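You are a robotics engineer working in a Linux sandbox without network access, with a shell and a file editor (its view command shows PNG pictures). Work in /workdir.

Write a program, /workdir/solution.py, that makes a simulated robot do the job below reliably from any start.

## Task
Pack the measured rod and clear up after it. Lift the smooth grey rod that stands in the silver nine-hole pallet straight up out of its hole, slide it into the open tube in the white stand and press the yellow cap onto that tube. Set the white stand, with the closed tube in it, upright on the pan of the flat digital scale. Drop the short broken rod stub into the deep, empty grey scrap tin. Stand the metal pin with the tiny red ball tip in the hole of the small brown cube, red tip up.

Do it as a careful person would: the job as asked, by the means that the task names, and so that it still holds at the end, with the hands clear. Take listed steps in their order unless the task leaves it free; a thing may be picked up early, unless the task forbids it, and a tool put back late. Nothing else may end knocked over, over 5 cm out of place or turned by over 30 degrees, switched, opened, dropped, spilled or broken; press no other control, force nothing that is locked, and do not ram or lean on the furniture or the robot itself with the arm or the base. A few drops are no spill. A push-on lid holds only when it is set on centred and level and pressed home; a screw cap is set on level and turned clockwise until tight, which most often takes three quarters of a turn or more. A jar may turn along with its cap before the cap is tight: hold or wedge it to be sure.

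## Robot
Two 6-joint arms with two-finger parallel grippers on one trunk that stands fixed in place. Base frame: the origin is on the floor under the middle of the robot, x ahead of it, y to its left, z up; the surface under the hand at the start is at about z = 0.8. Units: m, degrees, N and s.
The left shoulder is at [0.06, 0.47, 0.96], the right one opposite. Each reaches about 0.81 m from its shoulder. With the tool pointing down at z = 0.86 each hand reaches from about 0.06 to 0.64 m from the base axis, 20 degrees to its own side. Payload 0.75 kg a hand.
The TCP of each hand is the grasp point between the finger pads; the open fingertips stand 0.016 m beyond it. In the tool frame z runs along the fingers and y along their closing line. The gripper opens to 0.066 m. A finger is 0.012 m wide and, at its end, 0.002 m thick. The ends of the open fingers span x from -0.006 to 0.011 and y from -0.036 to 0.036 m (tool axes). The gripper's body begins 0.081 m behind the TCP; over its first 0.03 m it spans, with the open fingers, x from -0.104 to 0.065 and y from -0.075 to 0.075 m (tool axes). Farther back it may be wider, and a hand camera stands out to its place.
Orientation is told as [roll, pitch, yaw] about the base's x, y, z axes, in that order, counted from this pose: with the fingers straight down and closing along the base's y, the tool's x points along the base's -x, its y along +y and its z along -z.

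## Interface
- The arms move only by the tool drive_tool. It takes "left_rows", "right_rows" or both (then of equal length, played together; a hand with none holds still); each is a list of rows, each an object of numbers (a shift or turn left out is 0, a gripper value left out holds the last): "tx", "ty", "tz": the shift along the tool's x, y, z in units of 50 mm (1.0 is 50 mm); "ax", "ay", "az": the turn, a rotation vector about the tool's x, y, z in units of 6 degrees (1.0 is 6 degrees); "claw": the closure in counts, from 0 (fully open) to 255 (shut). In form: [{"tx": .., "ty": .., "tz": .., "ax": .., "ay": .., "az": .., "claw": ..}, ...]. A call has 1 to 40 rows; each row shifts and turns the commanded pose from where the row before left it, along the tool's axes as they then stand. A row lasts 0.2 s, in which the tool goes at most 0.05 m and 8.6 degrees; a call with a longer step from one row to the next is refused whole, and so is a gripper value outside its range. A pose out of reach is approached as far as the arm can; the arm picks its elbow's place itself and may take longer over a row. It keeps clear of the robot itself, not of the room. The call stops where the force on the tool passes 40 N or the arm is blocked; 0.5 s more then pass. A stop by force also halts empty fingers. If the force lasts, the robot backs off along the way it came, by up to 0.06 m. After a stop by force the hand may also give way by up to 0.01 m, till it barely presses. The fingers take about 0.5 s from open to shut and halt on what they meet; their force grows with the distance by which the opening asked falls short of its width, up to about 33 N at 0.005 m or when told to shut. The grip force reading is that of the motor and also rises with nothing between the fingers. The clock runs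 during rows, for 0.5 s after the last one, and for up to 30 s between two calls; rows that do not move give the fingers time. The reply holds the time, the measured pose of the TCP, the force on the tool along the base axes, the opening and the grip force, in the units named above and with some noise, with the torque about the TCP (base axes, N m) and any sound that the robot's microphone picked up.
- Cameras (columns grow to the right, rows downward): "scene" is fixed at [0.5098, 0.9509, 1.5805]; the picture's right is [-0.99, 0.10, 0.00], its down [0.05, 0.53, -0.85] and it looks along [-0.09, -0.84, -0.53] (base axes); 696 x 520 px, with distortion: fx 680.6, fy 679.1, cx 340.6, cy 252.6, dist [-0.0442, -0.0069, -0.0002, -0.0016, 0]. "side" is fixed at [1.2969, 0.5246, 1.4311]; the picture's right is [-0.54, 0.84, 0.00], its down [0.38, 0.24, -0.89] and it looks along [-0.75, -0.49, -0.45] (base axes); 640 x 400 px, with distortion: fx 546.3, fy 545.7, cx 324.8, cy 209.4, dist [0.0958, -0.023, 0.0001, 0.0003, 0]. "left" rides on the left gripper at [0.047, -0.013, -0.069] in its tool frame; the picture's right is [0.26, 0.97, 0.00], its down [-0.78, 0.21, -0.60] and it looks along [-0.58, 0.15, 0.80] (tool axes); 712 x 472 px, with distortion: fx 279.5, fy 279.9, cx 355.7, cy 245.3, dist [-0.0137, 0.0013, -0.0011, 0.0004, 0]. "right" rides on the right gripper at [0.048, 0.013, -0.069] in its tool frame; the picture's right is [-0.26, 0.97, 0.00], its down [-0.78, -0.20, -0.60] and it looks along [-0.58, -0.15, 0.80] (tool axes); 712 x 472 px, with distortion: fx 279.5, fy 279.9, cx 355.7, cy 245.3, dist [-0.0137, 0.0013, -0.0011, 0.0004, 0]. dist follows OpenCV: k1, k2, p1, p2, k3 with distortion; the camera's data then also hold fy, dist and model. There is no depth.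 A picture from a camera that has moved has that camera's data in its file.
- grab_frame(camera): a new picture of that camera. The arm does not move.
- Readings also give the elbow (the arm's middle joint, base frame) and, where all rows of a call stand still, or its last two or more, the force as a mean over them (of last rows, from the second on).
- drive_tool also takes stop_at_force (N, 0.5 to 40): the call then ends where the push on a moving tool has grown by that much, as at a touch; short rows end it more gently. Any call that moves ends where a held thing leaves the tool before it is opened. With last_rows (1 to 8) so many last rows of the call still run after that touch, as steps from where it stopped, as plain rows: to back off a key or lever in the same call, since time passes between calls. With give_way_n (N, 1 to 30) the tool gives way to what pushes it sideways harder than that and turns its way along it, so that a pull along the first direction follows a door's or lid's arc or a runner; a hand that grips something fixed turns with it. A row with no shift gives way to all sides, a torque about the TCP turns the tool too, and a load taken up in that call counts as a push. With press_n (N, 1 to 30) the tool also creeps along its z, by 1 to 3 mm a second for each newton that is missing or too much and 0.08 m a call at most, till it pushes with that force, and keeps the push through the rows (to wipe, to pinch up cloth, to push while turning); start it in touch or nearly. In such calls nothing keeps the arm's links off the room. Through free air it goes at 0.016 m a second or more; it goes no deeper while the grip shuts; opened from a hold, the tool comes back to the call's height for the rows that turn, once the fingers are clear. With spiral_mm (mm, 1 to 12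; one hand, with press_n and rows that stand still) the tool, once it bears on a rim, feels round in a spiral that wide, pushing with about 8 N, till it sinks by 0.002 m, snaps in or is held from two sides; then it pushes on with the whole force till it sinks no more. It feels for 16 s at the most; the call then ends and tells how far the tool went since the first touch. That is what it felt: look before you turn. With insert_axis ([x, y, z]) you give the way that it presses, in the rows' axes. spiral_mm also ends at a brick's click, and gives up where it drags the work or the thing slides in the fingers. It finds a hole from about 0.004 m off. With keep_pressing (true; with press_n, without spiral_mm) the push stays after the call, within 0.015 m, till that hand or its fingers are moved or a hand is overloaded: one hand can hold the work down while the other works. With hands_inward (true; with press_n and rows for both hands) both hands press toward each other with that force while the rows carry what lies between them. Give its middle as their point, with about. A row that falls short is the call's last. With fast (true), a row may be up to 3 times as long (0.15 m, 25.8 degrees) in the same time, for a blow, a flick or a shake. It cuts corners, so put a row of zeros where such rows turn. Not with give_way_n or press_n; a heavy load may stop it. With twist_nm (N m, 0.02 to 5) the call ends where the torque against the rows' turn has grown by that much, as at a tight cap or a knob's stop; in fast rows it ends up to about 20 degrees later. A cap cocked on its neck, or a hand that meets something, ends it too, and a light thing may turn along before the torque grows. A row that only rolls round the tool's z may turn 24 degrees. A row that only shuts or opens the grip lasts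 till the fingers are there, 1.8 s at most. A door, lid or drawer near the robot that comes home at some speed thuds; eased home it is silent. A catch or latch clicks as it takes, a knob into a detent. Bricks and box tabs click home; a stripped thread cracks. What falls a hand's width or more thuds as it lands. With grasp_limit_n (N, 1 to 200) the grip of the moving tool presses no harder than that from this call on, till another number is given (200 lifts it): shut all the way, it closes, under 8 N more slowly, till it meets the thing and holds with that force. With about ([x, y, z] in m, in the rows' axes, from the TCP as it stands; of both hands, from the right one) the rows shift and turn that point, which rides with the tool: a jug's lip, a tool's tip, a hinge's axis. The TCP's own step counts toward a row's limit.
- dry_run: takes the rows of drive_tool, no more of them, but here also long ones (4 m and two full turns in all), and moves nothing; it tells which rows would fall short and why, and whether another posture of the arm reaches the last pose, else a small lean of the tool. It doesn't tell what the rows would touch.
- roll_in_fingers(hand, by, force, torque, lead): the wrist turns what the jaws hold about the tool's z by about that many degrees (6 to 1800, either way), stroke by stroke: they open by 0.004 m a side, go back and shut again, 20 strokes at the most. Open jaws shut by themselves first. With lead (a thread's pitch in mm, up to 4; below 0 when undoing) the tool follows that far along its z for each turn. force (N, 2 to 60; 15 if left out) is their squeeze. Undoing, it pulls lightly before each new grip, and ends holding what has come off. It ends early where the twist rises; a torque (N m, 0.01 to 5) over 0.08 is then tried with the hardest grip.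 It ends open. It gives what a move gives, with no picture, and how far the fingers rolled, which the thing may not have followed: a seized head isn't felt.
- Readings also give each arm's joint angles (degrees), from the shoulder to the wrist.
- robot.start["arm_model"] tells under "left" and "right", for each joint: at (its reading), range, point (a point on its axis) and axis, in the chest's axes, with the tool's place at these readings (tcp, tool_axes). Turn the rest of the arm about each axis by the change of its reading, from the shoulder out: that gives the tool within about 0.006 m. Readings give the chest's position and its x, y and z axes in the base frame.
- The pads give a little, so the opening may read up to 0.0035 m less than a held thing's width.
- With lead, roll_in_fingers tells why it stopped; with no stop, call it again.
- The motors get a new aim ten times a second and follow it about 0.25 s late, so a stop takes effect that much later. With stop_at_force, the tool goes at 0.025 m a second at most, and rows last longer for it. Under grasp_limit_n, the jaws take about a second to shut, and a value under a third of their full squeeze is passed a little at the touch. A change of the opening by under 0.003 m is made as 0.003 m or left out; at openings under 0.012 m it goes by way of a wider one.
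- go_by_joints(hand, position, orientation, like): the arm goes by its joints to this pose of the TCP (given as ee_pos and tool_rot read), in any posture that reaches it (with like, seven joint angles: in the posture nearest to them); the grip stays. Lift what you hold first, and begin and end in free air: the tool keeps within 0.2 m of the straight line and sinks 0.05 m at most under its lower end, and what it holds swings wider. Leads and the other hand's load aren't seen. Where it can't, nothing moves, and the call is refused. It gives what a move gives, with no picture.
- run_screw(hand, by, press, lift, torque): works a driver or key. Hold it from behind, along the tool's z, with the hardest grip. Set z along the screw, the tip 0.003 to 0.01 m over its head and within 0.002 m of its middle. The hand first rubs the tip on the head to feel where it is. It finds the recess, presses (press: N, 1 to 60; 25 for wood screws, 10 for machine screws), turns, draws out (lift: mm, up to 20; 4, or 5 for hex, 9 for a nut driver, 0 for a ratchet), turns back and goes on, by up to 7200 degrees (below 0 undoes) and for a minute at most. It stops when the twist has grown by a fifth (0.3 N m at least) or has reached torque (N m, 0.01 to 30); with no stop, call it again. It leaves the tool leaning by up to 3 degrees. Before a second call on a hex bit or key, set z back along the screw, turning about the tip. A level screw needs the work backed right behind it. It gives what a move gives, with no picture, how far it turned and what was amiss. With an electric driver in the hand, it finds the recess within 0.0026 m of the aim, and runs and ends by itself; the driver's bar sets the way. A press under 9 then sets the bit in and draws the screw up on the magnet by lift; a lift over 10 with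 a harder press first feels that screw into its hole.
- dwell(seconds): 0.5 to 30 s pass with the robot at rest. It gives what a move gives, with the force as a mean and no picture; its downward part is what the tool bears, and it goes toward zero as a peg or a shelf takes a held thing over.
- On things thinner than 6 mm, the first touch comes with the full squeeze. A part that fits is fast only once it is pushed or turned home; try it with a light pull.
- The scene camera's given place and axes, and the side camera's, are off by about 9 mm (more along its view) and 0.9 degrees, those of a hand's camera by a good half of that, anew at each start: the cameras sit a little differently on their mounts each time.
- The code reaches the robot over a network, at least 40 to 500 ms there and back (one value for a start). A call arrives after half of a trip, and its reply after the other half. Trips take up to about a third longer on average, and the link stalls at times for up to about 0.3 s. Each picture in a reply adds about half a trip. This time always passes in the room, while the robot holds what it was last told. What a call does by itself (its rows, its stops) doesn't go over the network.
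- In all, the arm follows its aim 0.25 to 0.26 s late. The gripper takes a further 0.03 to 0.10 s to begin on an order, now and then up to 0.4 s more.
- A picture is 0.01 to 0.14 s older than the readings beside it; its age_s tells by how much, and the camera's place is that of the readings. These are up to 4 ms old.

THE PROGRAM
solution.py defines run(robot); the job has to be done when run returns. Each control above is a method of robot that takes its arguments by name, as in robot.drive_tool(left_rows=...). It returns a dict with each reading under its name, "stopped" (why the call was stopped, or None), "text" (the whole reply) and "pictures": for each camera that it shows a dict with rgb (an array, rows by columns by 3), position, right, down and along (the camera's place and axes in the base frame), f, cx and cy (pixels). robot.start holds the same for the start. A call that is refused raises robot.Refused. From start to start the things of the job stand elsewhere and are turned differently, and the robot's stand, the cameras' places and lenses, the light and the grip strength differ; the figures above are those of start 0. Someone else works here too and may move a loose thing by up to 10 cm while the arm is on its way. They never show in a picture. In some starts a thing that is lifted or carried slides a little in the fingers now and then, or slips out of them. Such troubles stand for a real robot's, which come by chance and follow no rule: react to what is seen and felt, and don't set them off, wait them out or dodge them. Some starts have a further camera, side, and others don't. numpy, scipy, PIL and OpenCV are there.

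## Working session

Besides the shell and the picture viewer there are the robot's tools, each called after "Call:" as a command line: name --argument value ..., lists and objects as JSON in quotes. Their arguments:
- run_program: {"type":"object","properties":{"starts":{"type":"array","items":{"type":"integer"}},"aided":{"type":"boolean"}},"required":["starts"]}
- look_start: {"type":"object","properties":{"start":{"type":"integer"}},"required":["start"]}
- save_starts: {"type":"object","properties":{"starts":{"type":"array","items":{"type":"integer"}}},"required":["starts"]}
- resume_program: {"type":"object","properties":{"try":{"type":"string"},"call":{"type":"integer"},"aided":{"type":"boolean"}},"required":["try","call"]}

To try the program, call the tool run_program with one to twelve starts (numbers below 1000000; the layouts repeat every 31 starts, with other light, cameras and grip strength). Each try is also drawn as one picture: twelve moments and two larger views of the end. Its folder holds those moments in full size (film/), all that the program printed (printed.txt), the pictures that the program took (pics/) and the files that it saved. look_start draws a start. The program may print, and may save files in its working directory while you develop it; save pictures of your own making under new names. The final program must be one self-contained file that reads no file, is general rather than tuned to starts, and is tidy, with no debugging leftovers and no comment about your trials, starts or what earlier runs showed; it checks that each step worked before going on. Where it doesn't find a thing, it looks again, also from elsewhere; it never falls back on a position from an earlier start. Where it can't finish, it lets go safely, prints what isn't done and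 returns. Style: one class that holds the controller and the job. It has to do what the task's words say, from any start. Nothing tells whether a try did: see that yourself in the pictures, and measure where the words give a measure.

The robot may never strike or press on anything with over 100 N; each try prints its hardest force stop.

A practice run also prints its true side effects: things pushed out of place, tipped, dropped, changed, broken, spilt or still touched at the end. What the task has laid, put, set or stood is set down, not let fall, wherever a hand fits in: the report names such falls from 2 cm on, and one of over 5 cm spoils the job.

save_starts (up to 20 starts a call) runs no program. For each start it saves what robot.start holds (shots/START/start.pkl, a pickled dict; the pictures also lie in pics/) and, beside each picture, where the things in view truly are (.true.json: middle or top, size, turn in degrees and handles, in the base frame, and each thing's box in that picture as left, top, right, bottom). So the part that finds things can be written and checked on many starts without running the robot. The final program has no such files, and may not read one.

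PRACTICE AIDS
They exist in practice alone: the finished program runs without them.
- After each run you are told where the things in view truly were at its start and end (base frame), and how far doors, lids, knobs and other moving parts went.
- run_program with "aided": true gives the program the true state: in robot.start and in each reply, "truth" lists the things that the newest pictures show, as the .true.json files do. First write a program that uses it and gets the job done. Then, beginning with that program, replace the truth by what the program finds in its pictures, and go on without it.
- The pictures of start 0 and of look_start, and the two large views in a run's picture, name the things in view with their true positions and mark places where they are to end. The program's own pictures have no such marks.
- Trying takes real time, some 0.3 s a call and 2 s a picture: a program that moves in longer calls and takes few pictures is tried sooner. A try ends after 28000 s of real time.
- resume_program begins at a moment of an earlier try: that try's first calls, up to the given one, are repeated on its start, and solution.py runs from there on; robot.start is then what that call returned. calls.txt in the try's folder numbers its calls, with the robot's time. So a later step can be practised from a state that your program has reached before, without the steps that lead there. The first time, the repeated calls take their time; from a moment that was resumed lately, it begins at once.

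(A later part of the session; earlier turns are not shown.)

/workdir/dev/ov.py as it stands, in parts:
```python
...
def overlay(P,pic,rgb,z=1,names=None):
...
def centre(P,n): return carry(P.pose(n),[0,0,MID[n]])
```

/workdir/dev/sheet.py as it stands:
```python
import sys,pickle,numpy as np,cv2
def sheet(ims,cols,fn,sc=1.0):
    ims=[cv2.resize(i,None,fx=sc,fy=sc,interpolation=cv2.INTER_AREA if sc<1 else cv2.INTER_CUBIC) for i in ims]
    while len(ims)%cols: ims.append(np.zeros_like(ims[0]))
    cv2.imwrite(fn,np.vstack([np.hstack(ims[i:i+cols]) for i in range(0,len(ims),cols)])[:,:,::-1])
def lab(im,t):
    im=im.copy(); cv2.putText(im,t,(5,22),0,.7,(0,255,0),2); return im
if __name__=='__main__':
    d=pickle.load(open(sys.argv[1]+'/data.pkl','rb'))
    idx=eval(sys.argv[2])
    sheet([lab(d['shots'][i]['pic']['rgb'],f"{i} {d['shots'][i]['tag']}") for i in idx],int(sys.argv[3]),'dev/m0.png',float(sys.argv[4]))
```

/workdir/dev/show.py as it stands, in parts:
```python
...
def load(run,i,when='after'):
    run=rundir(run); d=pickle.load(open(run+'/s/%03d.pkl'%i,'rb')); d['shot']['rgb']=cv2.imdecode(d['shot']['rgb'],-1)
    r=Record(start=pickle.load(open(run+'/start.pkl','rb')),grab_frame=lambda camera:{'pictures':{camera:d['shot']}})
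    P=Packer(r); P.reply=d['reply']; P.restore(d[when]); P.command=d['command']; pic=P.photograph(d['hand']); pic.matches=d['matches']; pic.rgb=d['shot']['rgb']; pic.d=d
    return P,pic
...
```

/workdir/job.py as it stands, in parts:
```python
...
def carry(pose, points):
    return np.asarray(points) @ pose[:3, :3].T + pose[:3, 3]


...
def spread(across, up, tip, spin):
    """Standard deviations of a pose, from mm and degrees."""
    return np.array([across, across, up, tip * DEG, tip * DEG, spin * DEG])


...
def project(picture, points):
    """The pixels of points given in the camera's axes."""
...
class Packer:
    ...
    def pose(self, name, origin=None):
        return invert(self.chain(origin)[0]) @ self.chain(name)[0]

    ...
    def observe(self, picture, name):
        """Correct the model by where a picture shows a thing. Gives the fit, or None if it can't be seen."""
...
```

Call:
run_program --starts '[91,92,93,94,95,96,97,98,99,101,102,103]' --aided true

```text
start 91: the program ran to its end; ended at 635 s after 311 calls; force stops 0; side effects: none; picture: runs/038_start91/film.png
truly, at the start (base frame, m): carbide rod blank middle [0.469, -0.278, 0.894], turned 180.0 degrees; yellow cap packing tube top [0.5, -0.152, 0.809], turned 180.0 degrees; packing tube middle [0.5, -0.152, 0.85], turned 180.0 degrees; tube stand middle [0.5, -0.152, 0.82], turned 180.0 degrees; flat digital scale pan top [0.538, -0.002, 0.818], turned -90.0 degrees; broken rod stub middle [0.33, -0.084, 0.815], turned 144.0 degrees; carbide scrap tin middle [0.327, 0.073, 0.838], turned -103.0 degrees; ruby tipped master pin middle [0.405, -0.283, 0.869], turned 180.0 degrees; master pin stand bore top [0.32, -0.202, 0.808], turned 180.0 degrees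; aluminium rod pallet middle [0.432, -0.32, 0.833], turned 180.0 degrees; master pin stand middle [0.32, -0.202, 0.82], turned 180.0 degrees; flat digital scale tare button middle [0.434, -0.057, 0.819], slid to -0.0 (shut 0.0, open 0.002); tube cap middle [0.37, -0.132, 0.814], turned 180.0 degrees; flat digital scale middle [0.52, -0.002, 0.809], turned -90.0 degrees; oil felt tin middle [0.33, 0.278, 0.808], turned 180.0 degrees; steel setting block middle [0.732, -0.182, 0.811], turned 180.0 degrees
truly, at the end (base frame, m): carbide rod blank middle [0.53, -0.011, 0.878], turned -131.0 degrees; yellow cap packing tube top [0.53, -0.011, 0.827], turned -99.0 degrees; packing tube middle [0.53, -0.011, 0.868], turned -99.0 degrees; tube stand middle [0.531, -0.011, 0.838], turned -120.0 degrees; flat digital scale pan top [0.538, -0.002, 0.818], turned -90.0 degrees; broken rod stub middle [0.328, 0.054, 0.81], turned 176.0 degrees; carbide scrap tin middle [0.327, 0.073, 0.838], turned -103.0 degrees; ruby tipped master pin middle [0.321, -0.204, 0.852], turned 5.0 degrees; master pin stand bore top [0.321, -0.204, 0.808], turned 179.0 degrees; felt oiling block middle [0.34, 0.398, 0.812], turned -165.0 degrees; aluminium rod pallet middle [0.432, -0.32, 0.833], turned 180.0 degrees; oil felt tin middle [0.33, 0.278, 0.808], turned 180.0 degrees; master pin stand middle [0.321, -0.204, 0.82], turned 179.0 degrees; machine hatch door middle [0.34, -0.696, 1.366], slid to 0.0 (shut 0.0, open 0.37); chuck jaw middle [0.3, -0.857, 1.145], slid to -0.0 (shut 0.0, open 0.003); measuring spindle middle [0.3, -0.87, 1.124], turned to 0.0 degrees (shut 0.0, open 360.0)
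truly, parts that move: flat digital scale tare button slides from 0 (shut) to 2 (open) mm: -0 at the start, -0 to -0 on the way, -0 at the end; ink pad lid turns from 0 (shut) to 180 (open) degrees: 180 at the start, 180 to 180 on the way, 180 at the end; machine hatch door slides from 0 (shut) to 370 (open) mm: 0 at the start, 0 to 0 on the way, 0 at the end; chuck jaw slides from 0 (shut) to 3 (open) mm: -0 at the start, -0 to -0 on the way, -0 at the end; measuring spindle turns from 0 (shut) to 360 (open) degrees: 0 at the start, 0 to 0 on the way, 0 at the end

start 92: the program ran to its end; ended at 820 s after 426 calls; force stops 0; side effects: none; picture: runs/038_start92/film.png
truly, at the start (base frame, m): carbide rod blank middle [0.518, -0.276, 0.894], turned 180.0 degrees; yellow cap packing tube top [0.549, -0.15, 0.809], turned 180.0 degrees; packing tube middle [0.549, -0.15, 0.85], turned 180.0 degrees; tube stand middle [0.549, -0.15, 0.82], turned 180.0 degrees; flat digital scale pan top [0.587, 0.0, 0.818], turned -90.0 degrees; broken rod stub middle [0.356, 0.019, 0.815], turned 113.0 degrees; carbide scrap tin middle [0.338, 0.138, 0.838], turned -75.0 degrees; ruby tipped master pin middle [0.454, -0.281, 0.869], turned 180.0 degrees; master pin stand bore top [0.369, -0.2, 0.808], turned 180.0 degrees; flat digital scale tare button middle [0.483, -0.055, 0.819], slid to -0.0 (shut 0.0, open 0.002); tube cap middle [0.419, -0.13, 0.814], turned 180.0 degrees; master pin stand middle [0.369, -0.2, 0.82], turned 180.0 degrees; aluminium rod pallet middle [0.481, -0.318, 0.833], turned 180.0 degrees; oil felt tin middle [0.379, 0.28, 0.808], turned 180.0 degrees; flat digital scale middle [0.569, 0.0, 0.809], turned -90.0 degrees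; machine hatch door middle [0.34, -0.646, 1.366], slid to 0.0 (shut 0.0, open 0.37)
truly, at the end (base frame, m): carbide rod blank middle [0.579, -0.012, 0.878], turned -100.0 degrees; yellow cap packing tube top [0.58, -0.013, 0.827], turned -105.0 degrees; packing tube middle [0.58, -0.013, 0.868], turned -105.0 degrees; tube stand middle [0.58, -0.013, 0.838], turned -122.0 degrees; flat digital scale pan top [0.587, 0.0, 0.818], turned -90.0 degrees; broken rod stub middle [0.336, 0.157, 0.81], turned -11.0 degrees; carbide scrap tin middle [0.338, 0.139, 0.838], turned -75.0 degrees; ruby tipped master pin middle [0.368, -0.203, 0.852], turned 19.0 degrees; master pin stand bore top [0.369, -0.203, 0.808], turned -180.0 degrees; felt oiling block middle [0.389, 0.4, 0.812], turned -165.0 degrees; rubber stamp middle [0.35, 0.55, 0.839], turned -100.0 degrees; oil felt tin middle [0.379, 0.28, 0.808], turned 180.0 degrees; aluminium rod pallet middle [0.481, -0.318, 0.833], turned 180.0 degrees; bench brush middle [0.567, 0.497, 0.822], turned -160.0 degrees; master pin stand middle [0.369, -0.203, 0.82], turned -180.0 degrees; machine hatch door middle [0.34, -0.646, 1.366], slid to 0.0 (shut 0.0, open 0.37)
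truly, parts that move: flat digital scale tare button slides from 0 (shut) to 2 (open) mm: -0 at the start, -0 to -0 on the way, -0 at the end; machine hatch door slides from 0 (shut) to 370 (open) mm: 0 at the start, 0 to 0 on the way, 0 at the end; measuring spindle turns from 0 (shut) to 360 (open) degrees: 0 at the start, 0 to 0 on the way, 0 at the end

start 93: the program ran to its end; ended at 530 s after 288 calls; force stops 0; side effects: none; picture: runs/038_start93/film.png
truly, at the start (base frame, m): carbide rod blank middle [0.519, -0.22, 0.894], turned -180.0 degrees; yellow cap packing tube top [0.55, -0.094, 0.809], turned -180.0 degrees; packing tube middle [0.55, -0.094, 0.85], turned -180.0 degrees; tube stand middle [0.55, -0.094, 0.82], turned -180.0 degrees; flat digital scale pan top [0.588, 0.056, 0.818], turned -90.0 degrees; broken rod stub middle [0.432, -0.009, 0.815], turned -173.0 degrees; carbide scrap tin middle [0.396, 0.154, 0.838], turned 104.0 degrees; ruby tipped master pin middle [0.455, -0.224, 0.869], turned -180.0 degrees; master pin stand bore top [0.37, -0.144, 0.808], turned -180.0 degrees; master pin stand middle [0.37, -0.144, 0.82], turned -180.0 degrees; tube cap middle [0.42, -0.074, 0.814], turned -180.0 degrees; aluminium rod pallet middle [0.482, -0.262, 0.833], turned -180.0 degrees; flat digital scale tare button middle [0.484, 0.001, 0.819], slid to -0.0 (shut 0.0, open 0.002); flat digital scale middle [0.57, 0.056, 0.809], turned -90.0 degrees; oil felt tin middle [0.38, 0.336, 0.808], turned -180.0 degrees
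truly, at the end (base frame, m): carbide rod blank middle [0.579, 0.048, 0.878], turned -122.0 degrees; yellow cap packing tube top [0.579, 0.048, 0.827], turned -134.0 degrees; packing tube middle [0.579, 0.048, 0.868], turned -134.0 degrees; tube stand middle [0.58, 0.048, 0.838], turned -135.0 degrees; flat digital scale pan top [0.588, 0.056, 0.818], turned -90.0 degrees; broken rod stub middle [0.398, 0.138, 0.81], turned -174.0 degrees; carbide scrap tin middle [0.396, 0.154, 0.838], turned 104.0 degrees; ruby tipped master pin middle [0.37, -0.146, 0.852], turned 20.0 degrees; master pin stand bore top [0.37, -0.146, 0.808], turned -180.0 degrees; felt oiling block middle [0.39, 0.456, 0.812], turned -165.0 degrees; rubber stamp middle [0.4, 0.55, 0.839], turned -100.0 degrees; oil felt tin middle [0.38, 0.336, 0.808], turned -180.0 degrees; aluminium rod pallet middle [0.482, -0.262, 0.833], turned 180.0 degrees; machine hatch door middle [0.39, -0.645, 1.366], slid to 0.0 (shut 0.0, open 0.37); master pin stand middle [0.37, -0.146, 0.82], turned -180.0 degrees; bench brush middle [0.617, 0.497, 0.822], turned -160.0 degrees
truly, parts that move: flat digital scale tare button slides from 0 (shut) to 2 (open) mm: -0 at the start, -0 to -0 on the way, -0 at the end; ink pad lid turns from 0 (shut) to 180 (open) degrees: 180 at the start, 180 to 180 on the way, 180 at the end; machine hatch door slides from 0 (shut) to 370 (open) mm: 0 at the start, 0 to 0 on the way, 0 at the end

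start 94: the program ran to its end; ended at 570 s after 327 calls; force stops 0; side effects: none; picture: runs/038_start94/film.png
truly, at the start (base frame, m): carbide rod blank middle [0.519, -0.372, 0.894], turned 180.0 degrees; yellow cap packing tube top [0.55, -0.246, 0.809], turned 180.0 degrees; packing tube middle [0.55, -0.246, 0.85], turned 180.0 degrees; tube stand middle [0.55, -0.246, 0.82], turned 180.0 degrees; flat digital scale pan top [0.588, -0.096, 0.818], turned -90.0 degrees; broken rod stub middle [0.399, -0.08, 0.815], turned -129.0 degrees; carbide scrap tin middle [0.386, 0.009, 0.838], turned -11.0 degrees; ruby tipped master pin middle [0.455, -0.377, 0.869], turned 180.0 degrees; master pin stand bore top [0.37, -0.296, 0.808], turned 180.0 degrees; master pin stand middle [0.37, -0.296, 0.82], turned 180.0 degrees; oil felt tin middle [0.38, 0.184, 0.808], turned 180.0 degrees; aluminium rod pallet middle [0.482, -0.414, 0.833], turned 180.0 degrees; tube cap middle [0.42, -0.226, 0.814], turned 180.0 degrees; flat digital scale tare button middle [0.484, -0.151, 0.819], slid to -0.0 (shut 0.0, open 0.002); flat digital scale middle [0.57, -0.096, 0.809], turned -90.0 degrees; machine hatch door middle [0.39, -0.646, 1.366], slid to 0.0 (shut 0.0, open 0.37)
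truly, at the end (base frame, m): carbide rod blank middle [0.58, -0.098, 0.878], turned -178.0 degrees; yellow cap packing tube top [0.58, -0.098, 0.827], turned -162.0 degrees; packing tube middle [0.58, -0.098, 0.868], turned -162.0 degrees; tube stand middle [0.581, -0.098, 0.838], turned -166.0 degrees; flat digital scale pan top [0.588, -0.096, 0.818], turned -90.0 degrees; broken rod stub middle [0.446, 0.082, 0.81], turned 157.0 degrees; carbide scrap tin middle [0.438, 0.068, 0.838], turned -17.0 degrees; ruby tipped master pin middle [0.371, -0.297, 0.852], turned 7.0 degrees; master pin stand bore top [0.371, -0.298, 0.808], turned 179.0 degrees; rubber stamp middle [0.4, 0.55, 0.839], turned -100.0 degrees; master pin stand middle [0.371, -0.298, 0.82], turned 179.0 degrees; aluminium rod pallet middle [0.482, -0.414, 0.833], turned 180.0 degrees; felt oiling block middle [0.39, 0.304, 0.812], turned -165.0 degrees; oil felt tin middle [0.38, 0.184, 0.808], turned 180.0 degrees; machine hatch door middle [0.39, -0.646, 1.366], slid to 0.0 (shut 0.0, open 0.37); bench brush middle [0.617, 0.497, 0.822], turned -160.0 degrees
truly, parts that move: flat digital scale tare button slides from 0 (shut) to 2 (open) mm: -0 at the start, -0 to -0 on the way, -0 at the end; machine hatch door slides from 0 (shut) to 370 (open) mm: 0 at the start, 0 to 0 on the way, 0 at the end; ink pad lid turns from 0 (shut) to 180 (open) degrees: 180 at the start, 180 to 180 on the way, 180 at the end; chuck jaw slides from 0 (shut) to 3 (open) mm: -0 at the start, -0 to -0 on the way, -0 at the end

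start 95: the program ran to its end; ended at 601 s after 369 calls; force stops 0; side effects: none; picture: runs/038_start95/film.png
truly, at the start (base frame, m): carbide rod blank middle [0.5, -0.326, 0.894], turned 180.0 degrees; yellow cap packing tube top [0.531, -0.2, 0.809], turned 180.0 degrees; packing tube middle [0.531, -0.2, 0.85], turned 180.0 degrees; tube stand middle [0.531, -0.2, 0.82], turned 180.0 degrees; flat digital scale pan top [0.569, -0.05, 0.818], turned -90.0 degrees; broken rod stub middle [0.353, -0.013, 0.815], turned 133.0 degrees; carbide scrap tin middle [0.49, 0.124, 0.838], turned 64.0 degrees; ruby tipped master pin middle [0.436, -0.331, 0.869], turned 180.0 degrees; master pin stand bore top [0.351, -0.25, 0.808], turned 180.0 degrees; master pin stand middle [0.351, -0.25, 0.82], turned 180.0 degrees; aluminium rod pallet middle [0.463, -0.368, 0.833], turned 180.0 degrees; tube cap middle [0.401, -0.18, 0.814], turned 180.0 degrees; oil felt tin middle [0.361, 0.23, 0.808], turned 180.0 degrees; flat digital scale tare button middle [0.465, -0.105, 0.819], slid to -0.0 (shut 0.0, open 0.002); flat digital scale middle [0.551, -0.05, 0.809], turned -90.0 degrees; felt oiling block middle [0.371, 0.35, 0.812], turned -165.0 degrees
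truly, at the end (base frame, m): carbide rod blank middle [0.561, -0.059, 0.878], turned -171.0 degrees; yellow cap packing tube top [0.561, -0.059, 0.827], turned -156.0 degrees; packing tube middle [0.561, -0.059, 0.868], turned -156.0 degrees; tube stand middle [0.561, -0.059, 0.838], turned -165.0 degrees; flat digital scale pan top [0.569, -0.05, 0.818], turned -90.0 degrees; broken rod stub middle [0.47, 0.117, 0.81], turned 82.0 degrees; carbide scrap tin middle [0.489, 0.124, 0.838], turned 64.0 degrees; ruby tipped master pin middle [0.352, -0.251, 0.852], turned 7.0 degrees; master pin stand bore top [0.352, -0.251, 0.808], turned 179.0 degrees; rubber stamp middle [0.35, 0.5, 0.839], turned -100.0 degrees; felt oiling block middle [0.371, 0.35, 0.812], turned -165.0 degrees; aluminium rod pallet middle [0.463, -0.368, 0.833], turned 180.0 degrees; master pin stand middle [0.352, -0.251, 0.82], turned 179.0 degrees; oil felt tin middle [0.361, 0.23, 0.808], turned 180.0 degrees; bench brush middle [0.567, 0.447, 0.822], turned -160.0 degrees; machine hatch door middle [0.34, -0.696, 1.366], slid to 0.0 (shut 0.0, open 0.37)
truly, parts that move: flat digital scale tare button slides from 0 (shut) to 2 (open) mm: -0 at the start, -0 to -0 on the way, -0 at the end; ink pad lid turns from 0 (shut) to 180 (open) degrees: 180 at the start, 180 to 180 on the way, 180 at the end; machine hatch door slides from 0 (shut) to 370 (open) mm: 0 at the start, 0 to 0 on the way, 0 at the end

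start 96: the program ran to its end; ended at 517 s after 319 calls; force stops 0; side effects: none; picture: runs/038_start96/film.png
truly, at the start (base frame, m): carbide rod blank middle [0.469, -0.206, 0.894], turned 180.0 degrees; yellow cap packing tube top [0.5, -0.08, 0.809], turned 180.0 degrees; packing tube middle [0.5, -0.08, 0.85], turned 180.0 degrees; tube stand middle [0.5, -0.08, 0.82], turned 180.0 degrees; flat digital scale pan top [0.538, 0.07, 0.818], turned -90.0 degrees; broken rod stub middle [0.373, 0.102, 0.815], turned 16.0 degrees; carbide scrap tin middle [0.426, 0.214, 0.838], turned 1.0 degrees; ruby tipped master pin middle [0.405, -0.211, 0.869], turned 180.0 degrees; master pin stand bore top [0.32, -0.13, 0.808], turned 180.0 degrees; master pin stand middle [0.32, -0.13, 0.82], turned 180.0 degrees; aluminium rod pallet middle [0.432, -0.248, 0.833], turned 180.0 degrees; flat digital scale tare button middle [0.434, 0.015, 0.819], slid to -0.0 (shut 0.0, open 0.002); tube cap middle [0.37, -0.06, 0.814], turned 180.0 degrees; flat digital scale middle [0.52, 0.07, 0.809], turned -90.0 degrees; oil felt tin middle [0.33, 0.35, 0.808], turned 180.0 degrees
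truly, at the end (base frame, m): carbide rod blank middle [0.529, 0.052, 0.878], turned -95.0 degrees; yellow cap packing tube top [0.529, 0.052, 0.827], turned -107.0 degrees; packing tube middle [0.529, 0.052, 0.868], turned -107.0 degrees; tube stand middle [0.529, 0.051, 0.838], turned -120.0 degrees; flat digital scale pan top [0.538, 0.07, 0.818], turned -90.0 degrees; broken rod stub middle [0.405, 0.216, 0.81], turned 104.0 degrees; carbide scrap tin middle [0.425, 0.214, 0.838], turned 1.0 degrees; ruby tipped master pin middle [0.321, -0.128, 0.852], turned -147.0 degrees; master pin stand bore top [0.32, -0.129, 0.808], turned 180.0 degrees; oil felt tin middle [0.33, 0.35, 0.808], turned 180.0 degrees; aluminium rod pallet middle [0.432, -0.248, 0.833], turned 180.0 degrees; machine hatch door middle [0.34, -0.646, 1.366], slid to 0.0 (shut 0.0, open 0.37); measuring spindle middle [0.3, -0.82, 1.124], turned to 0.0 degrees (shut 0.0, open 360.0); master pin stand middle [0.32, -0.129, 0.82], turned 180.0 degrees
truly, parts that move: flat digital scale tare button slides from 0 (shut) to 2 (open) mm: -0 at the start, -0 to -0 on the way, -0 at the end; ink pad lid turns from 0 (shut) to 180 (open) degrees: 180 at the start, 180 to 180 on the way, 180 at the end; machine hatch door slides from 0 (shut) to 370 (open) mm: 0 at the start, 0 to 0 on the way, 0 at the end; measuring spindle turns from 0 (shut) to 360 (open) degrees: 0 at the start, 0 to 0 on the way, 0 at the end

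start 97: the program ran to its end; ended at 614 s after 315 calls; force stops 0; side effects: none; picture: runs/038_start97/film.png
truly, at the start (base frame, m): carbide rod blank middle [0.5, -0.326, 0.894], turned 180.0 degrees; yellow cap packing tube top [0.53, -0.2, 0.809], turned 180.0 degrees; packing tube middle [0.53, -0.2, 0.85], turned 180.0 degrees; tube stand middle [0.53, -0.2, 0.82], turned 180.0 degrees; flat digital scale pan top [0.568, -0.05, 0.818], turned -90.0 degrees; broken rod stub middle [0.372, -0.11, 0.815], turned 64.0 degrees; carbide scrap tin middle [0.451, 0.112, 0.838], turned 102.0 degrees; ruby tipped master pin middle [0.436, -0.331, 0.869], turned 180.0 degrees; master pin stand bore top [0.35, -0.25, 0.808], turned 180.0 degrees; master pin stand middle [0.35, -0.25, 0.82], turned 180.0 degrees; aluminium rod pallet middle [0.463, -0.368, 0.833], turned 180.0 degrees; tube cap middle [0.4, -0.18, 0.814], turned 180.0 degrees; flat digital scale tare button middle [0.464, -0.105, 0.819], slid to -0.0 (shut 0.0, open 0.002); oil felt tin middle [0.36, 0.23, 0.808], turned 180.0 degrees; flat digital scale middle [0.55, -0.05, 0.809], turned -90.0 degrees; felt oiling block middle [0.37, 0.35, 0.812], turned -165.0 degrees
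truly, at the end (base frame, m): carbide rod blank middle [0.562, -0.051, 0.878], turned -174.0 degrees; yellow cap packing tube top [0.561, -0.051, 0.827], turned -162.0 degrees; packing tube middle [0.561, -0.051, 0.868], turned -162.0 degrees; tube stand middle [0.561, -0.051, 0.838], turned -165.0 degrees; flat digital scale pan top [0.568, -0.05, 0.818], turned -90.0 degrees; broken rod stub middle [0.452, 0.093, 0.81], turned 4.0 degrees; carbide scrap tin middle [0.451, 0.112, 0.838], turned 102.0 degrees; ruby tipped master pin middle [0.351, -0.251, 0.852], turned 3.0 degrees; master pin stand bore top [0.35, -0.251, 0.808], turned 180.0 degrees; rubber stamp middle [0.35, 0.5, 0.839], turned -100.0 degrees; felt oiling block middle [0.37, 0.35, 0.812], turned -165.0 degrees; aluminium rod pallet middle [0.463, -0.368, 0.833], turned 180.0 degrees; master pin stand middle [0.35, -0.251, 0.82], turned 180.0 degrees; oil felt tin middle [0.36, 0.23, 0.808], turned 180.0 degrees; bench brush middle [0.567, 0.447, 0.822], turned -160.0 degrees; machine hatch door middle [0.34, -0.696, 1.366], slid to 0.0 (shut 0.0, open 0.37)
truly, parts that move: flat digital scale tare button slides from 0 (shut) to 2 (open) mm: -0 at the start, -0 to -0 on the way, -0 at the end; ink pad lid turns from 0 (shut) to 180 (open) degrees: 180 at the start, 180 to 180 on the way, 180 at the end; machine hatch door slides from 0 (shut) to 370 (open) mm: 0 at the start, 0 to 0 on the way, 0 at the end

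start 98: the program ran to its end; ended at 588 s after 276 calls; force stops 0; side effects: none; picture: runs/038_start98/film.png
truly, at the start (base frame, m): carbide rod blank middle [0.519, -0.314, 0.894], turned 180.0 degrees; yellow cap packing tube top [0.55, -0.188, 0.809], turned 180.0 degrees; packing tube middle [0.55, -0.188, 0.85], turned 180.0 degrees; tube stand middle [0.55, -0.188, 0.82], turned 180.0 degrees; flat digital scale pan top [0.588, -0.038, 0.818], turned -90.0 degrees; broken rod stub middle [0.389, -0.08, 0.815], turned 35.0 degrees; carbide scrap tin middle [0.371, 0.029, 0.838], turned 171.0 degrees; ruby tipped master pin middle [0.455, -0.319, 0.869], turned 180.0 degrees; master pin stand bore top [0.37, -0.238, 0.808], turned 180.0 degrees; master pin stand middle [0.37, -0.238, 0.82], turned 180.0 degrees; tube cap middle [0.42, -0.168, 0.814], turned 180.0 degrees; aluminium rod pallet middle [0.482, -0.356, 0.833], turned 180.0 degrees; flat digital scale tare button middle [0.484, -0.093, 0.819], slid to -0.0 (shut 0.0, open 0.002); oil felt tin middle [0.38, 0.242, 0.808], turned 180.0 degrees; flat digital scale middle [0.57, -0.038, 0.809], turned -90.0 degrees; felt oiling block middle [0.39, 0.362, 0.812], turned -165.0 degrees
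truly, at the end (base frame, m): carbide rod blank middle [0.58, -0.049, 0.878], turned -161.0 degrees; yellow cap packing tube top [0.58, -0.048, 0.827], turned -150.0 degrees; packing tube middle [0.58, -0.048, 0.868], turned -150.0 degrees; tube stand middle [0.58, -0.048, 0.838], turned -150.0 degrees; flat digital scale pan top [0.588, -0.038, 0.818], turned -90.0 degrees; broken rod stub middle [0.363, 0.015, 0.81], turned -28.0 degrees; carbide scrap tin middle [0.371, 0.029, 0.838], turned 171.0 degrees; ruby tipped master pin middle [0.37, -0.24, 0.852], turned 20.0 degrees; master pin stand bore top [0.37, -0.24, 0.808], turned -180.0 degrees; felt oiling block middle [0.39, 0.362, 0.812], turned -165.0 degrees; aluminium rod pallet middle [0.482, -0.356, 0.833], turned 180.0 degrees; master pin stand middle [0.37, -0.24, 0.82], turned -180.0 degrees; oil felt tin middle [0.38, 0.242, 0.808], turned 180.0 degrees; machine hatch door middle [0.39, -0.646, 1.366], slid to 0.0 (shut 0.0, open 0.37); measuring spindle middle [0.35, -0.82, 1.124], turned to 0.0 degrees (shut 0.0, open 360.0)
truly, parts that move: flat digital scale tare button slides from 0 (shut) to 2 (open) mm: -0 at the start, -0 to -0 on the way, -0 at the end; ink pad lid turns from 0 (shut) to 180 (open) degrees: 180 at the start, 180 to 180 on the way, 180 at the end; machine hatch door slides from 0 (shut) to 370 (open) mm: 0 at the start, 0 to 0 on the way, 0 at the end; measuring spindle turns from 0 (shut) to 360 (open) degrees: 0 at the start, 0 to 0 on the way, 0 at the end

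start 99: the program ran to its end; ended at 489 s after 281 calls; force stops 0; side effects: none; picture: runs/038_start99/film.png
truly, at the start (base frame, m): carbide rod blank middle [0.519, -0.399, 0.894], turned 180.0 degrees; yellow cap packing tube top [0.55, -0.272, 0.809], turned 180.0 degrees; packing tube middle [0.55, -0.272, 0.85], turned 180.0 degrees; tube stand middle [0.55, -0.272, 0.82], turned 180.0 degrees; flat digital scale pan top [0.588, -0.122, 0.818], turned -90.0 degrees; broken rod stub middle [0.434, -0.085, 0.815], turned -17.0 degrees; carbide scrap tin middle [0.467, 0.027, 0.838], turned 167.0 degrees; ruby tipped master pin middle [0.455, -0.404, 0.869], turned 180.0 degrees; master pin stand bore top [0.37, -0.322, 0.808], turned 180.0 degrees; rubber stamp middle [0.4, 0.55, 0.839], turned -100.0 degrees; bench brush middle [0.617, 0.497, 0.822], turned -160.0 degrees; felt oiling block middle [0.39, 0.278, 0.812], turned -165.0 degrees; ink pad lid middle [0.415, 0.677, 0.803], turned to 180.0 degrees (shut 0.0, open 180.0); master pin stand middle [0.37, -0.322, 0.82], turned 180.0 degrees; ink pad middle [0.415, 0.749, 0.807], turned 180.0 degrees; tube cap middle [0.42, -0.252, 0.814], turned 180.0 degrees
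truly, at the end (base frame, m): carbide rod blank middle [0.589, -0.133, 0.878], turned 168.0 degrees; yellow cap packing tube top [0.59, -0.133, 0.827], turned -177.0 degrees; packing tube middle [0.59, -0.133, 0.868], turned -177.0 degrees; tube stand middle [0.59, -0.133, 0.838], turned 180.0 degrees; flat digital scale pan top [0.588, -0.122, 0.818], turned -90.0 degrees; broken rod stub middle [0.474, 0.045, 0.81], turned -21.0 degrees; carbide scrap tin middle [0.468, 0.028, 0.838], turned 167.0 degrees; ruby tipped master pin middle [0.37, -0.323, 0.852], turned 6.0 degrees; master pin stand bore top [0.37, -0.323, 0.808], turned 180.0 degrees; master pin stand middle [0.37, -0.323, 0.82], turned 180.0 degrees; rubber stamp middle [0.4, 0.55, 0.839], turned -100.0 degrees; aluminium rod pallet middle [0.482, -0.441, 0.833], turned 180.0 degrees; felt oiling block middle [0.39, 0.278, 0.812], turned -165.0 degrees; machine hatch door middle [0.39, -0.646, 1.366], slid to 0.0 (shut 0.0, open 0.37); bench brush middle [0.617, 0.497, 0.822], turned -160.0 degrees; oil felt tin middle [0.38, 0.158, 0.808], turned 180.0 degrees
truly, parts that move: ink pad lid turns from 0 (shut) to 180 (open) degrees: 180 at the start, 180 to 180 on the way, 180 at the end; flat digital scale tare button slides from 0 (shut) to 2 (open) mm: -0 at the start, -0 to -0 on the way, -0 at the end; machine hatch door slides from 0 (shut) to 370 (open) mm: 0 at the start, 0 to 0 on the way, 0 at the end

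start 101: the program ran to its end; ended at 538 s after 288 calls; force stops 0; side effects: none; picture: runs/038_start101/film.png
truly, at the start (base frame, m): carbide rod blank middle [0.519, -0.315, 0.894], turned -180.0 degrees; yellow cap packing tube top [0.55, -0.188, 0.809], turned -180.0 degrees; packing tube middle [0.55, -0.188, 0.85], turned -180.0 degrees; tube stand middle [0.55, -0.188, 0.82], turned -180.0 degrees; flat digital scale pan top [0.588, -0.038, 0.818], turned -90.0 degrees; broken rod stub middle [0.418, -0.015, 0.815], turned -21.0 degrees; carbide scrap tin middle [0.5, 0.135, 0.838], turned 163.0 degrees; ruby tipped master pin middle [0.455, -0.319, 0.869], turned -180.0 degrees; master pin stand bore top [0.37, -0.238, 0.808], turned -180.0 degrees; master pin stand middle [0.37, -0.238, 0.82], turned -180.0 degrees; tube cap middle [0.42, -0.168, 0.814], turned -180.0 degrees; aluminium rod pallet middle [0.482, -0.357, 0.833], turned -180.0 degrees; flat digital scale tare button middle [0.484, -0.093, 0.819], slid to -0.0 (shut 0.0, open 0.002); oil felt tin middle [0.38, 0.242, 0.808], turned -180.0 degrees; flat digital scale middle [0.57, -0.038, 0.809], turned -90.0 degrees; felt oiling block middle [0.39, 0.362, 0.812], turned -165.0 degrees
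truly, at the end (base frame, m): carbide rod blank middle [0.58, -0.047, 0.878], turned -173.0 degrees; yellow cap packing tube top [0.58, -0.047, 0.827], turned -161.0 degrees; packing tube middle [0.58, -0.047, 0.868], turned -161.0 degrees; tube stand middle [0.581, -0.047, 0.838], turned -165.0 degrees; flat digital scale pan top [0.588, -0.038, 0.818], turned -90.0 degrees; broken rod stub middle [0.481, 0.138, 0.81], turned 86.0 degrees; carbide scrap tin middle [0.497, 0.135, 0.838], turned 163.0 degrees; ruby tipped master pin middle [0.371, -0.24, 0.852], turned 21.0 degrees; master pin stand bore top [0.372, -0.24, 0.808], turned -180.0 degrees; felt oiling block middle [0.39, 0.362, 0.812], turned -165.0 degrees; rubber stamp middle [0.4, 0.55, 0.839], turned -100.0 degrees; aluminium rod pallet middle [0.482, -0.357, 0.833], turned 180.0 degrees; master pin stand middle [0.372, -0.24, 0.82], turned -180.0 degrees; oil felt tin middle [0.38, 0.242, 0.808], turned -180.0 degrees; machine hatch door middle [0.39, -0.645, 1.366], slid to 0.0 (shut 0.0, open 0.37); bench brush middle [0.617, 0.497, 0.822], turned -160.0 degrees
truly, parts that move: flat digital scale tare button slides from 0 (shut) to 2 (open) mm: -0 at the start, -0 to -0 on the way, -0 at the end; ink pad lid turns from 0 (shut) to 180 (open) degrees: 180 at the start, 180 to 180 on the way, 180 at the end; machine hatch door slides from 0 (shut) to 370 (open) mm: 0 at the start, 0 to 0 on the way, 0 at the end; measuring spindle turns from 0 (shut) to 360 (open) degrees: 0 at the start, 0 to 0 on the way, 0 at the end

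start 102: the program ran to its end; ended at 1284 s after 467 calls; force stops 0; side effects: none; picture: runs/038_start102/film.png
truly, at the start (base frame, m): carbide rod blank middle [0.519, -0.208, 0.894], turned 180.0 degrees; yellow cap packing tube top [0.55, -0.081, 0.809], turned 180.0 degrees; packing tube middle [0.55, -0.081, 0.85], turned 180.0 degrees; tube stand middle [0.55, -0.081, 0.82], turned 180.0 degrees; flat digital scale pan top [0.588, 0.069, 0.818], turned -90.0 degrees; broken rod stub middle [0.383, 0.14, 0.815], turned -34.0 degrees; carbide scrap tin middle [0.379, 0.22, 0.838], turned 27.0 degrees; ruby tipped master pin middle [0.455, -0.213, 0.869], turned 180.0 degrees; master pin stand bore top [0.37, -0.131, 0.808], turned 180.0 degrees; master pin stand middle [0.37, -0.131, 0.82], turned 180.0 degrees; tube cap middle [0.42, -0.061, 0.814], turned 180.0 degrees; aluminium rod pallet middle [0.482, -0.25, 0.833], turned 180.0 degrees; flat digital scale tare button middle [0.484, 0.014, 0.819], slid to -0.0 (shut 0.0, open 0.002); flat digital scale middle [0.57, 0.069, 0.809], turned -90.0 degrees; oil felt tin middle [0.38, 0.349, 0.808], turned 180.0 degrees
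truly, at the end (base frame, m): carbide rod blank middle [0.568, 0.051, 0.878], turned -142.0 degrees; yellow cap packing tube top [0.569, 0.051, 0.827], turned -140.0 degrees; packing tube middle [0.569, 0.051, 0.868], turned -140.0 degrees; tube stand middle [0.569, 0.05, 0.838], turned -135.0 degrees; flat digital scale pan top [0.588, 0.069, 0.818], turned -90.0 degrees; broken rod stub middle [0.399, 0.137, 0.806], turned -102.0 degrees; carbide scrap tin middle [0.441, 0.2, 0.838], turned 28.0 degrees; ruby tipped master pin middle [0.371, -0.132, 0.852], turned 18.0 degrees; master pin stand bore top [0.371, -0.133, 0.808], turned -180.0 degrees; felt oiling block middle [0.39, 0.469, 0.812], turned -165.0 degrees; oil felt tin middle [0.38, 0.349, 0.808], turned 180.0 degrees; rubber stamp middle [0.4, 0.55, 0.839], turned -100.0 degrees; aluminium rod pallet middle [0.482, -0.25, 0.833], turned 180.0 degrees; machine hatch door middle [0.39, -0.646, 1.366], slid to 0.0 (shut 0.0, open 0.37); ink pad lid middle [0.415, 0.677, 0.803], turned to 180.0 degrees (shut 0.0, open 180.0); bench brush middle [0.617, 0.497, 0.822], turned -160.0 degrees
truly, parts that move: flat digital scale tare button slides from 0 (shut) to 2 (open) mm: -0 at the start, -0 to -0 on the way, -0 at the end; ink pad lid turns from 0 (shut) to 180 (open) degrees: 180 at the start, 180 to 180 on the way, 180 at the end; machine hatch door slides from 0 (shut) to 370 (open) mm: 0 at the start, 0 to 0 on the way, 0 at the end; measuring spindle turns from 0 (shut) to 360 (open) degrees: 0 at the start, 0 to 0 on the way, 0 at the end
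Not done: the stub h

start 103: the program ran to its end; ended at 877 s after 521 calls; force stops 0; side effects: none; picture: runs/038_start103/film.png
truly, at the start (base frame, m): carbide rod blank middle [0.519, -0.309, 0.894], turned 180.0 degrees; yellow cap packing tube top [0.55, -0.183, 0.809], turned 180.0 degrees; packing tube middle [0.55, -0.183, 0.85], turned 180.0 degrees; tube stand middle [0.55, -0.183, 0.82], turned 180.0 degrees; flat digital scale pan top [0.588, -0.033, 0.818], turned -90.0 degrees; broken rod stub middle [0.405, -0.046, 0.815], turned -161.0 degrees; carbide scrap tin middle [0.392, 0.099, 0.838], turned 71.0 degrees; ruby tipped master pin middle [0.455, -0.314, 0.869], turned 180.0 degrees; master pin stand bore top [0.37, -0.233, 0.808], turned 180.0 degrees; master pin stand middle [0.37, -0.233, 0.82], turned 180.0 degrees; aluminium rod pallet middle [0.482, -0.351, 0.833], turned 180.0 degrees; tube cap middle [0.42, -0.163, 0.814], turned 180.0 degrees; flat digital scale tare button middle [0.484, -0.088, 0.819], slid to -0.0 (shut 0.0, open 0.002); oil felt tin middle [0.38, 0.247, 0.808], turned 180.0 degrees; flat digital scale middle [0.57, -0.033, 0.809], turned -90.0 degrees; felt oiling block middle [0.39, 0.367, 0.812], turned -165.0 degrees
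truly, at the end (base frame, m): carbide rod blank middle [0.58, -0.043, 0.878], turned -178.0 degrees; yellow cap packing tube top [0.58, -0.043, 0.827], turned -146.0 degrees; packing tube middle [0.58, -0.043, 0.868], turned -146.0 degrees; tube stand middle [0.58, -0.043, 0.838], turned -150.0 degrees; flat digital scale pan top [0.588, -0.033, 0.818], turned -90.0 degrees; broken rod stub middle [0.409, 0.097, 0.81], turned -93.0 degrees; carbide scrap tin middle [0.392, 0.099, 0.838], turned 71.0 degrees; ruby tipped master pin middle [0.366, -0.234, 0.852], turned -170.0 degrees; master pin stand bore top [0.366, -0.235, 0.808], turned -179.0 degrees; felt oiling block middle [0.39, 0.367, 0.812], turned -165.0 degrees; rubber stamp middle [0.4, 0.55, 0.839], turned -100.0 degrees; aluminium rod pallet middle [0.482, -0.351, 0.833], turned 180.0 degrees; master pin stand middle [0.366, -0.235, 0.82], turned -179.0 degrees; oil felt tin middle [0.38, 0.247, 0.808], turned 180.0 degrees; machine hatch door middle [0.39, -0.646, 1.366], slid to 0.0 (shut 0.0, open 0.37); bench brush middle [0.617, 0.497, 0.822], turned -160.0 degrees
truly, parts that move: flat digital scale tare button slides from 0 (shut) to 2 (open) mm: -0 at the start, -0 to -0 on the way, -0 at the end; ink pad lid turns from 0 (shut) to 180 (open) degrees: 180 at the start, 180 to 180 on the way, 180 at the end; machine hatch door slides from 0 (shut) to 370 (open) mm: 0 at the start, 0 to 0 on the way, 0 at the end
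```

```bash
cd /workdir/dev; ./sm 038; ./py troubles.py 038
```

```text
101: rod 91+|cap 148+|pin 277+ 
102: rod 89+|cap 144+|207 STOP-l-held|208 stub slipped out of the fingers.|208 S stub|258 stub was not found.|258 S stub|302 stub was not found.|302 S stub|302 stub was not found.|302 S stub|302 stub was not found.|302 S stub|302 stub was not found.|302 S stub|302 stub was not found.|302 S stub|302 stub was not found.|302 S stub|302 stub was not found.|302 S stub|302 stub was not found.|pin 353+|364 S stub|414 stub was not found.|414 S stub|466 stub was not found.|466 S stub|466 stub was not found.|466 S stub|466 stub was not found.|466 S stub|466 stub was not found.|466 S stub|466 stub was not found.|466 S stub|466 stub was not found.|466 S stub|466 stub was not found.|466 S stub|466 stub was not found.|466 S stub|466 stub was not found.
103: rod 91+|cap 155+|pin 281- cpu 1.7|pin 313- cpu 1.8|pin 344- cpu 1.7|344 pin did not get past the rim of the cube.|pin 379- cpu 1.6|pin 408+|410 pin stuck in the cube.|pin 439+|441 pin stuck in the cube.|pin 509+ 
91: rod 92+ cpu 1.6|cap 157- cpu 1.8|cap 180+|pin 299+ 
92: 59 rod slipped out of the fingers.|59 S rod rod 120+|cap 190- cpu 1.8|cap 233- cpu 1.9|cap 262+|pin 414+ 
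93: rod 88+|cap 146+|pin 276+ 
94: 65 rod slid down in the fingers.|rod 111+|cap 170+|240 S tin|252 tin has been moved.|pin 315+ 
95: rod 91+|cap 160- cpu 1.7|cap 202- cpu 1.7|cap 232+|pin 358+ 
96: rod 89+|cap 153- cpu 1.7|cap 181+|pin 307+ 
97: rod 90+|cap 157- cpu 1.8|cap 184+|pin 303+ 
98: rod 91+|cap 144+|pin 265+ 
99: rod 94+|cap 148+|pin 270+ 
038_start102 191 t356 carbide scrap tin moved [ 62 -20   0] near 85; 207 t373 LEFT-TOOL z124
038_start94 214 t368 carbide scrap tin moved [51 58  0] near 93
```

```bash
cd /workdir/dev; W=150 ./lg 38_102 190 262 | grep -v '^ *[0-9]* *\. '
```

```text
192 PIC 46 l tin 0.20 stub 0.96 
192 > steer left
193 > slide left 8
196 < slide 1.6 
197 PIC 47 l tin 0.19 stub 0.96 
197 > slide left 3
201 < slide -0.4 
203 PIC 48 l stub 0.68 | stub in hand [2.2 0.1 21.1] ax [5.4 0.0]
203 > lift left stub 5
203 > slide left 7
205 < slide 0.9 
206 PIC 49 l stub 0.73 | stub in hand [2.2 0.2 21.1] ax [5.5 -0.2]
206 < pick left 
206 JOINTS pick stub [ -47 33 87 5 63 -122]
207 STOPPED stopped in row 5 (left hand): the held thing left the tool; the commanded pose is now the measured one
208 SETBACK the stub slipped out of the fingers.
208 > scrap_stub
208 > search stub
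210 PIC 50 l scale 0.93 stand 1.00 tin 0.01 
212 PIC 51 l scale 1.00 stand 0.90 tin 0.07 pin 0.68 
214 PIC 52 l scale 0.89 stand 1.00 tin 0.02 cap 0.90 tube 0.69 
217 PIC 53 l scale 0.99 stand 0.92 tin 0.01 
217 > find stub
217 < find True cpu 2.5
219 PIC 54 l pallet 0.73 scale 0.88 stand 0.99 tin 0.00 cap 0.82 tube 0.92 pin 0.53 stub 0.52 
221 PIC 55 l tin 0.00 stub 0.37 
224 PIC 56 l pallet 0.87 scale 0.83 stand 0.97 cube 0.91 tin 0.02 tube 0.94 pin 0.88 stub 0.05 
227 PIC 57 r scale 1.00 stand 0.85 cube 0.95 tin 0.03 
230 PIC 58 l scale 1.00 stand 1.00 tin 0.02 cap 0.87 
233 PIC 59 r pallet 0.96 scale 1.00 stand 0.86 cube 0.93 cap 0.86 tube 1.00 pin 0.63 
233 > find stub
233 < find False cpu 4.8
236 PIC 60 l tin 0.09 
239 PIC 61 r pallet 0.98 scale 1.00 stand 0.98 cube 0.91 tube 0.87 pin 0.83 
242 PIC 62 l scale 1.00 stand 0.88 tin 0.04 cap 0.88 
244 PIC 63 l tin 0.04 
244 > find stub
244 < find False cpu 5.7
247 PIC 64 r pallet 1.00 scale 1.00 cube 1.00 
250 PIC 65 l scale 1.00 stand 0.97 
252 PIC 66 l scale 0.93 tin 0.02 
255 PIC 67 r pallet 0.83 scale 1.00 cube 0.97 pin 0.78 
258 PIC 68 l tin 0.01 
258 > find stub
258 < find False cpu 7.3
258 > find stub
258 < find False cpu 7.9
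258 SETBACK the stub was not found.
258 > scrap_stub
258 > search stub
260 PIC 69 l scale 0.90 tin 0.01 
262 PIC 70 l pallet 0.91 scale 1.00 cube 0.93 tin 0.04 pin 0.77 
```

```bash
cd /workdir/dev; ./py show.py "38_102:50,51,52,53" 2 0.9
```

```text
(no output)
```

View /workdir/dev/m0.png

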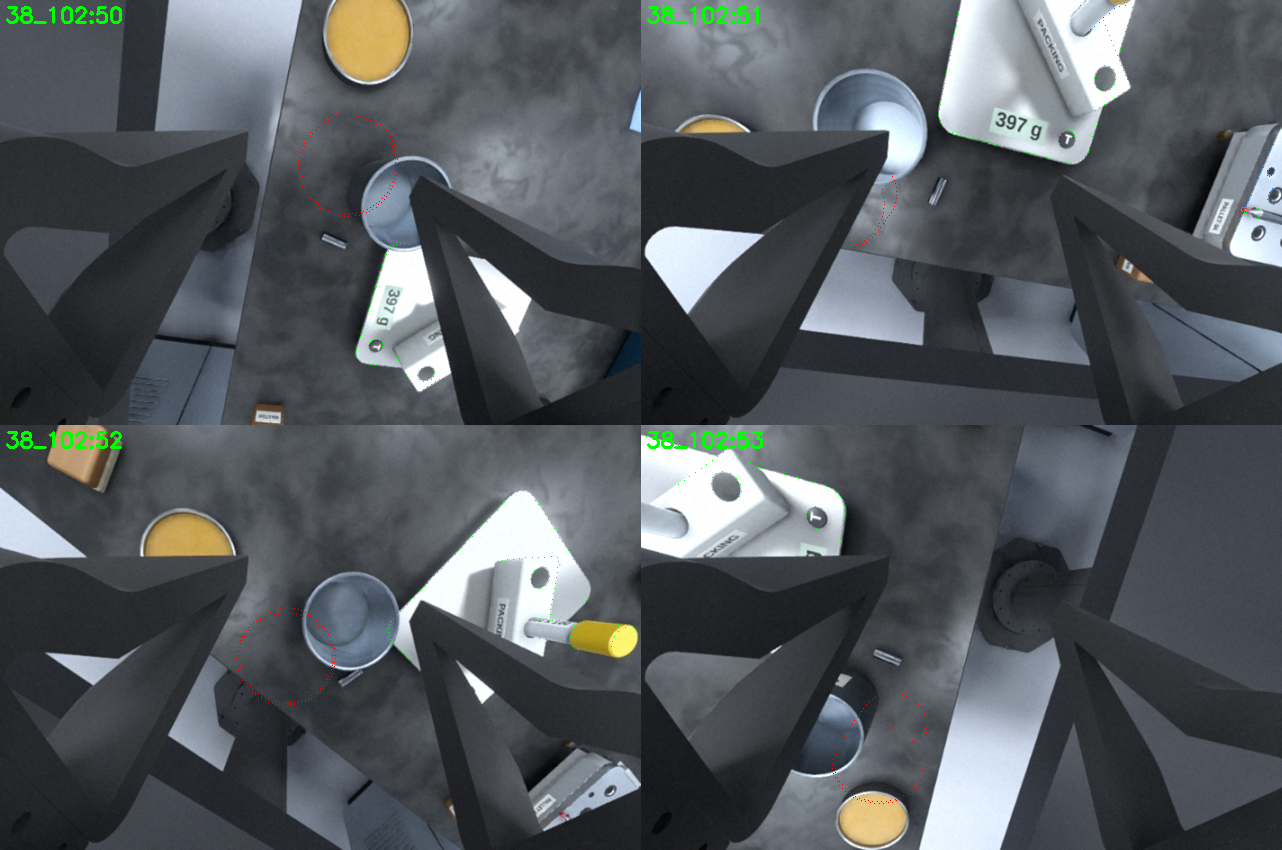

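```bash
cd /workdir/dev; cat > t.py <<'E'
from show import *
ims=[]
P,_=load('38_102',54,'before'); T=P.pose('stub'); print(centre(P,'stub'))
for i in [50,51,52,53,54,55,56,58,69,70,71,72,73,74,75,76]:
    P,p=load('38_102',i); P.put('stub',None,T,spread(1.5,0.2,0.1,3)); f=P.observe(p,'stub')
    if f:
        c=project(p,carry(P.pose('stub',p.camera),[0,0,15])).astype(int); im=np.pad(overlay(P,p,p.rgb,4,['stub']),((150,150),(150,150),(0,0))); ims.append(lab(im[4*c[1]:4*c[1]+300,4*c[0]:4*c[0]+300].copy(),'%d %.2f/%.1f'%(i,f.match,f.shown)))
sheet(ims[:12],4,'/workdir/dev/m0.png')
E
./py t.py;  W=150 ./lg 38_102 258 470 | grep 'stub [01]\|find True'
```

```text
[391.45914119 138.83127768   5.91877893]
373 < find True cpu 2.4
376 PIC 98 l pallet 0.79 scale 0.88 stand 0.99 tin 0.00 cap 0.79 tube 0.92 stub 0.48 
378 PIC 99 l tin 0.01 stub 0.50 
381 PIC 100 l pallet 0.82 scale 0.84 stand 0.98 cube 0.90 tin 0.01 tube 0.88 pin 0.61 stub 0.00 
422 < find True cpu 1.7
424 PIC 117 l pallet 0.79 scale 0.93 stand 0.99 tin 0.00 cap 0.79 tube 1.00 stub 0.43 
426 PIC 118 l tin 0.00 stub 0.56 
429 PIC 119 l pallet 0.81 scale 0.83 stand 0.98 cube 0.90 tin 0.01 tube 0.94 pin 0.65 stub 0.03 
```

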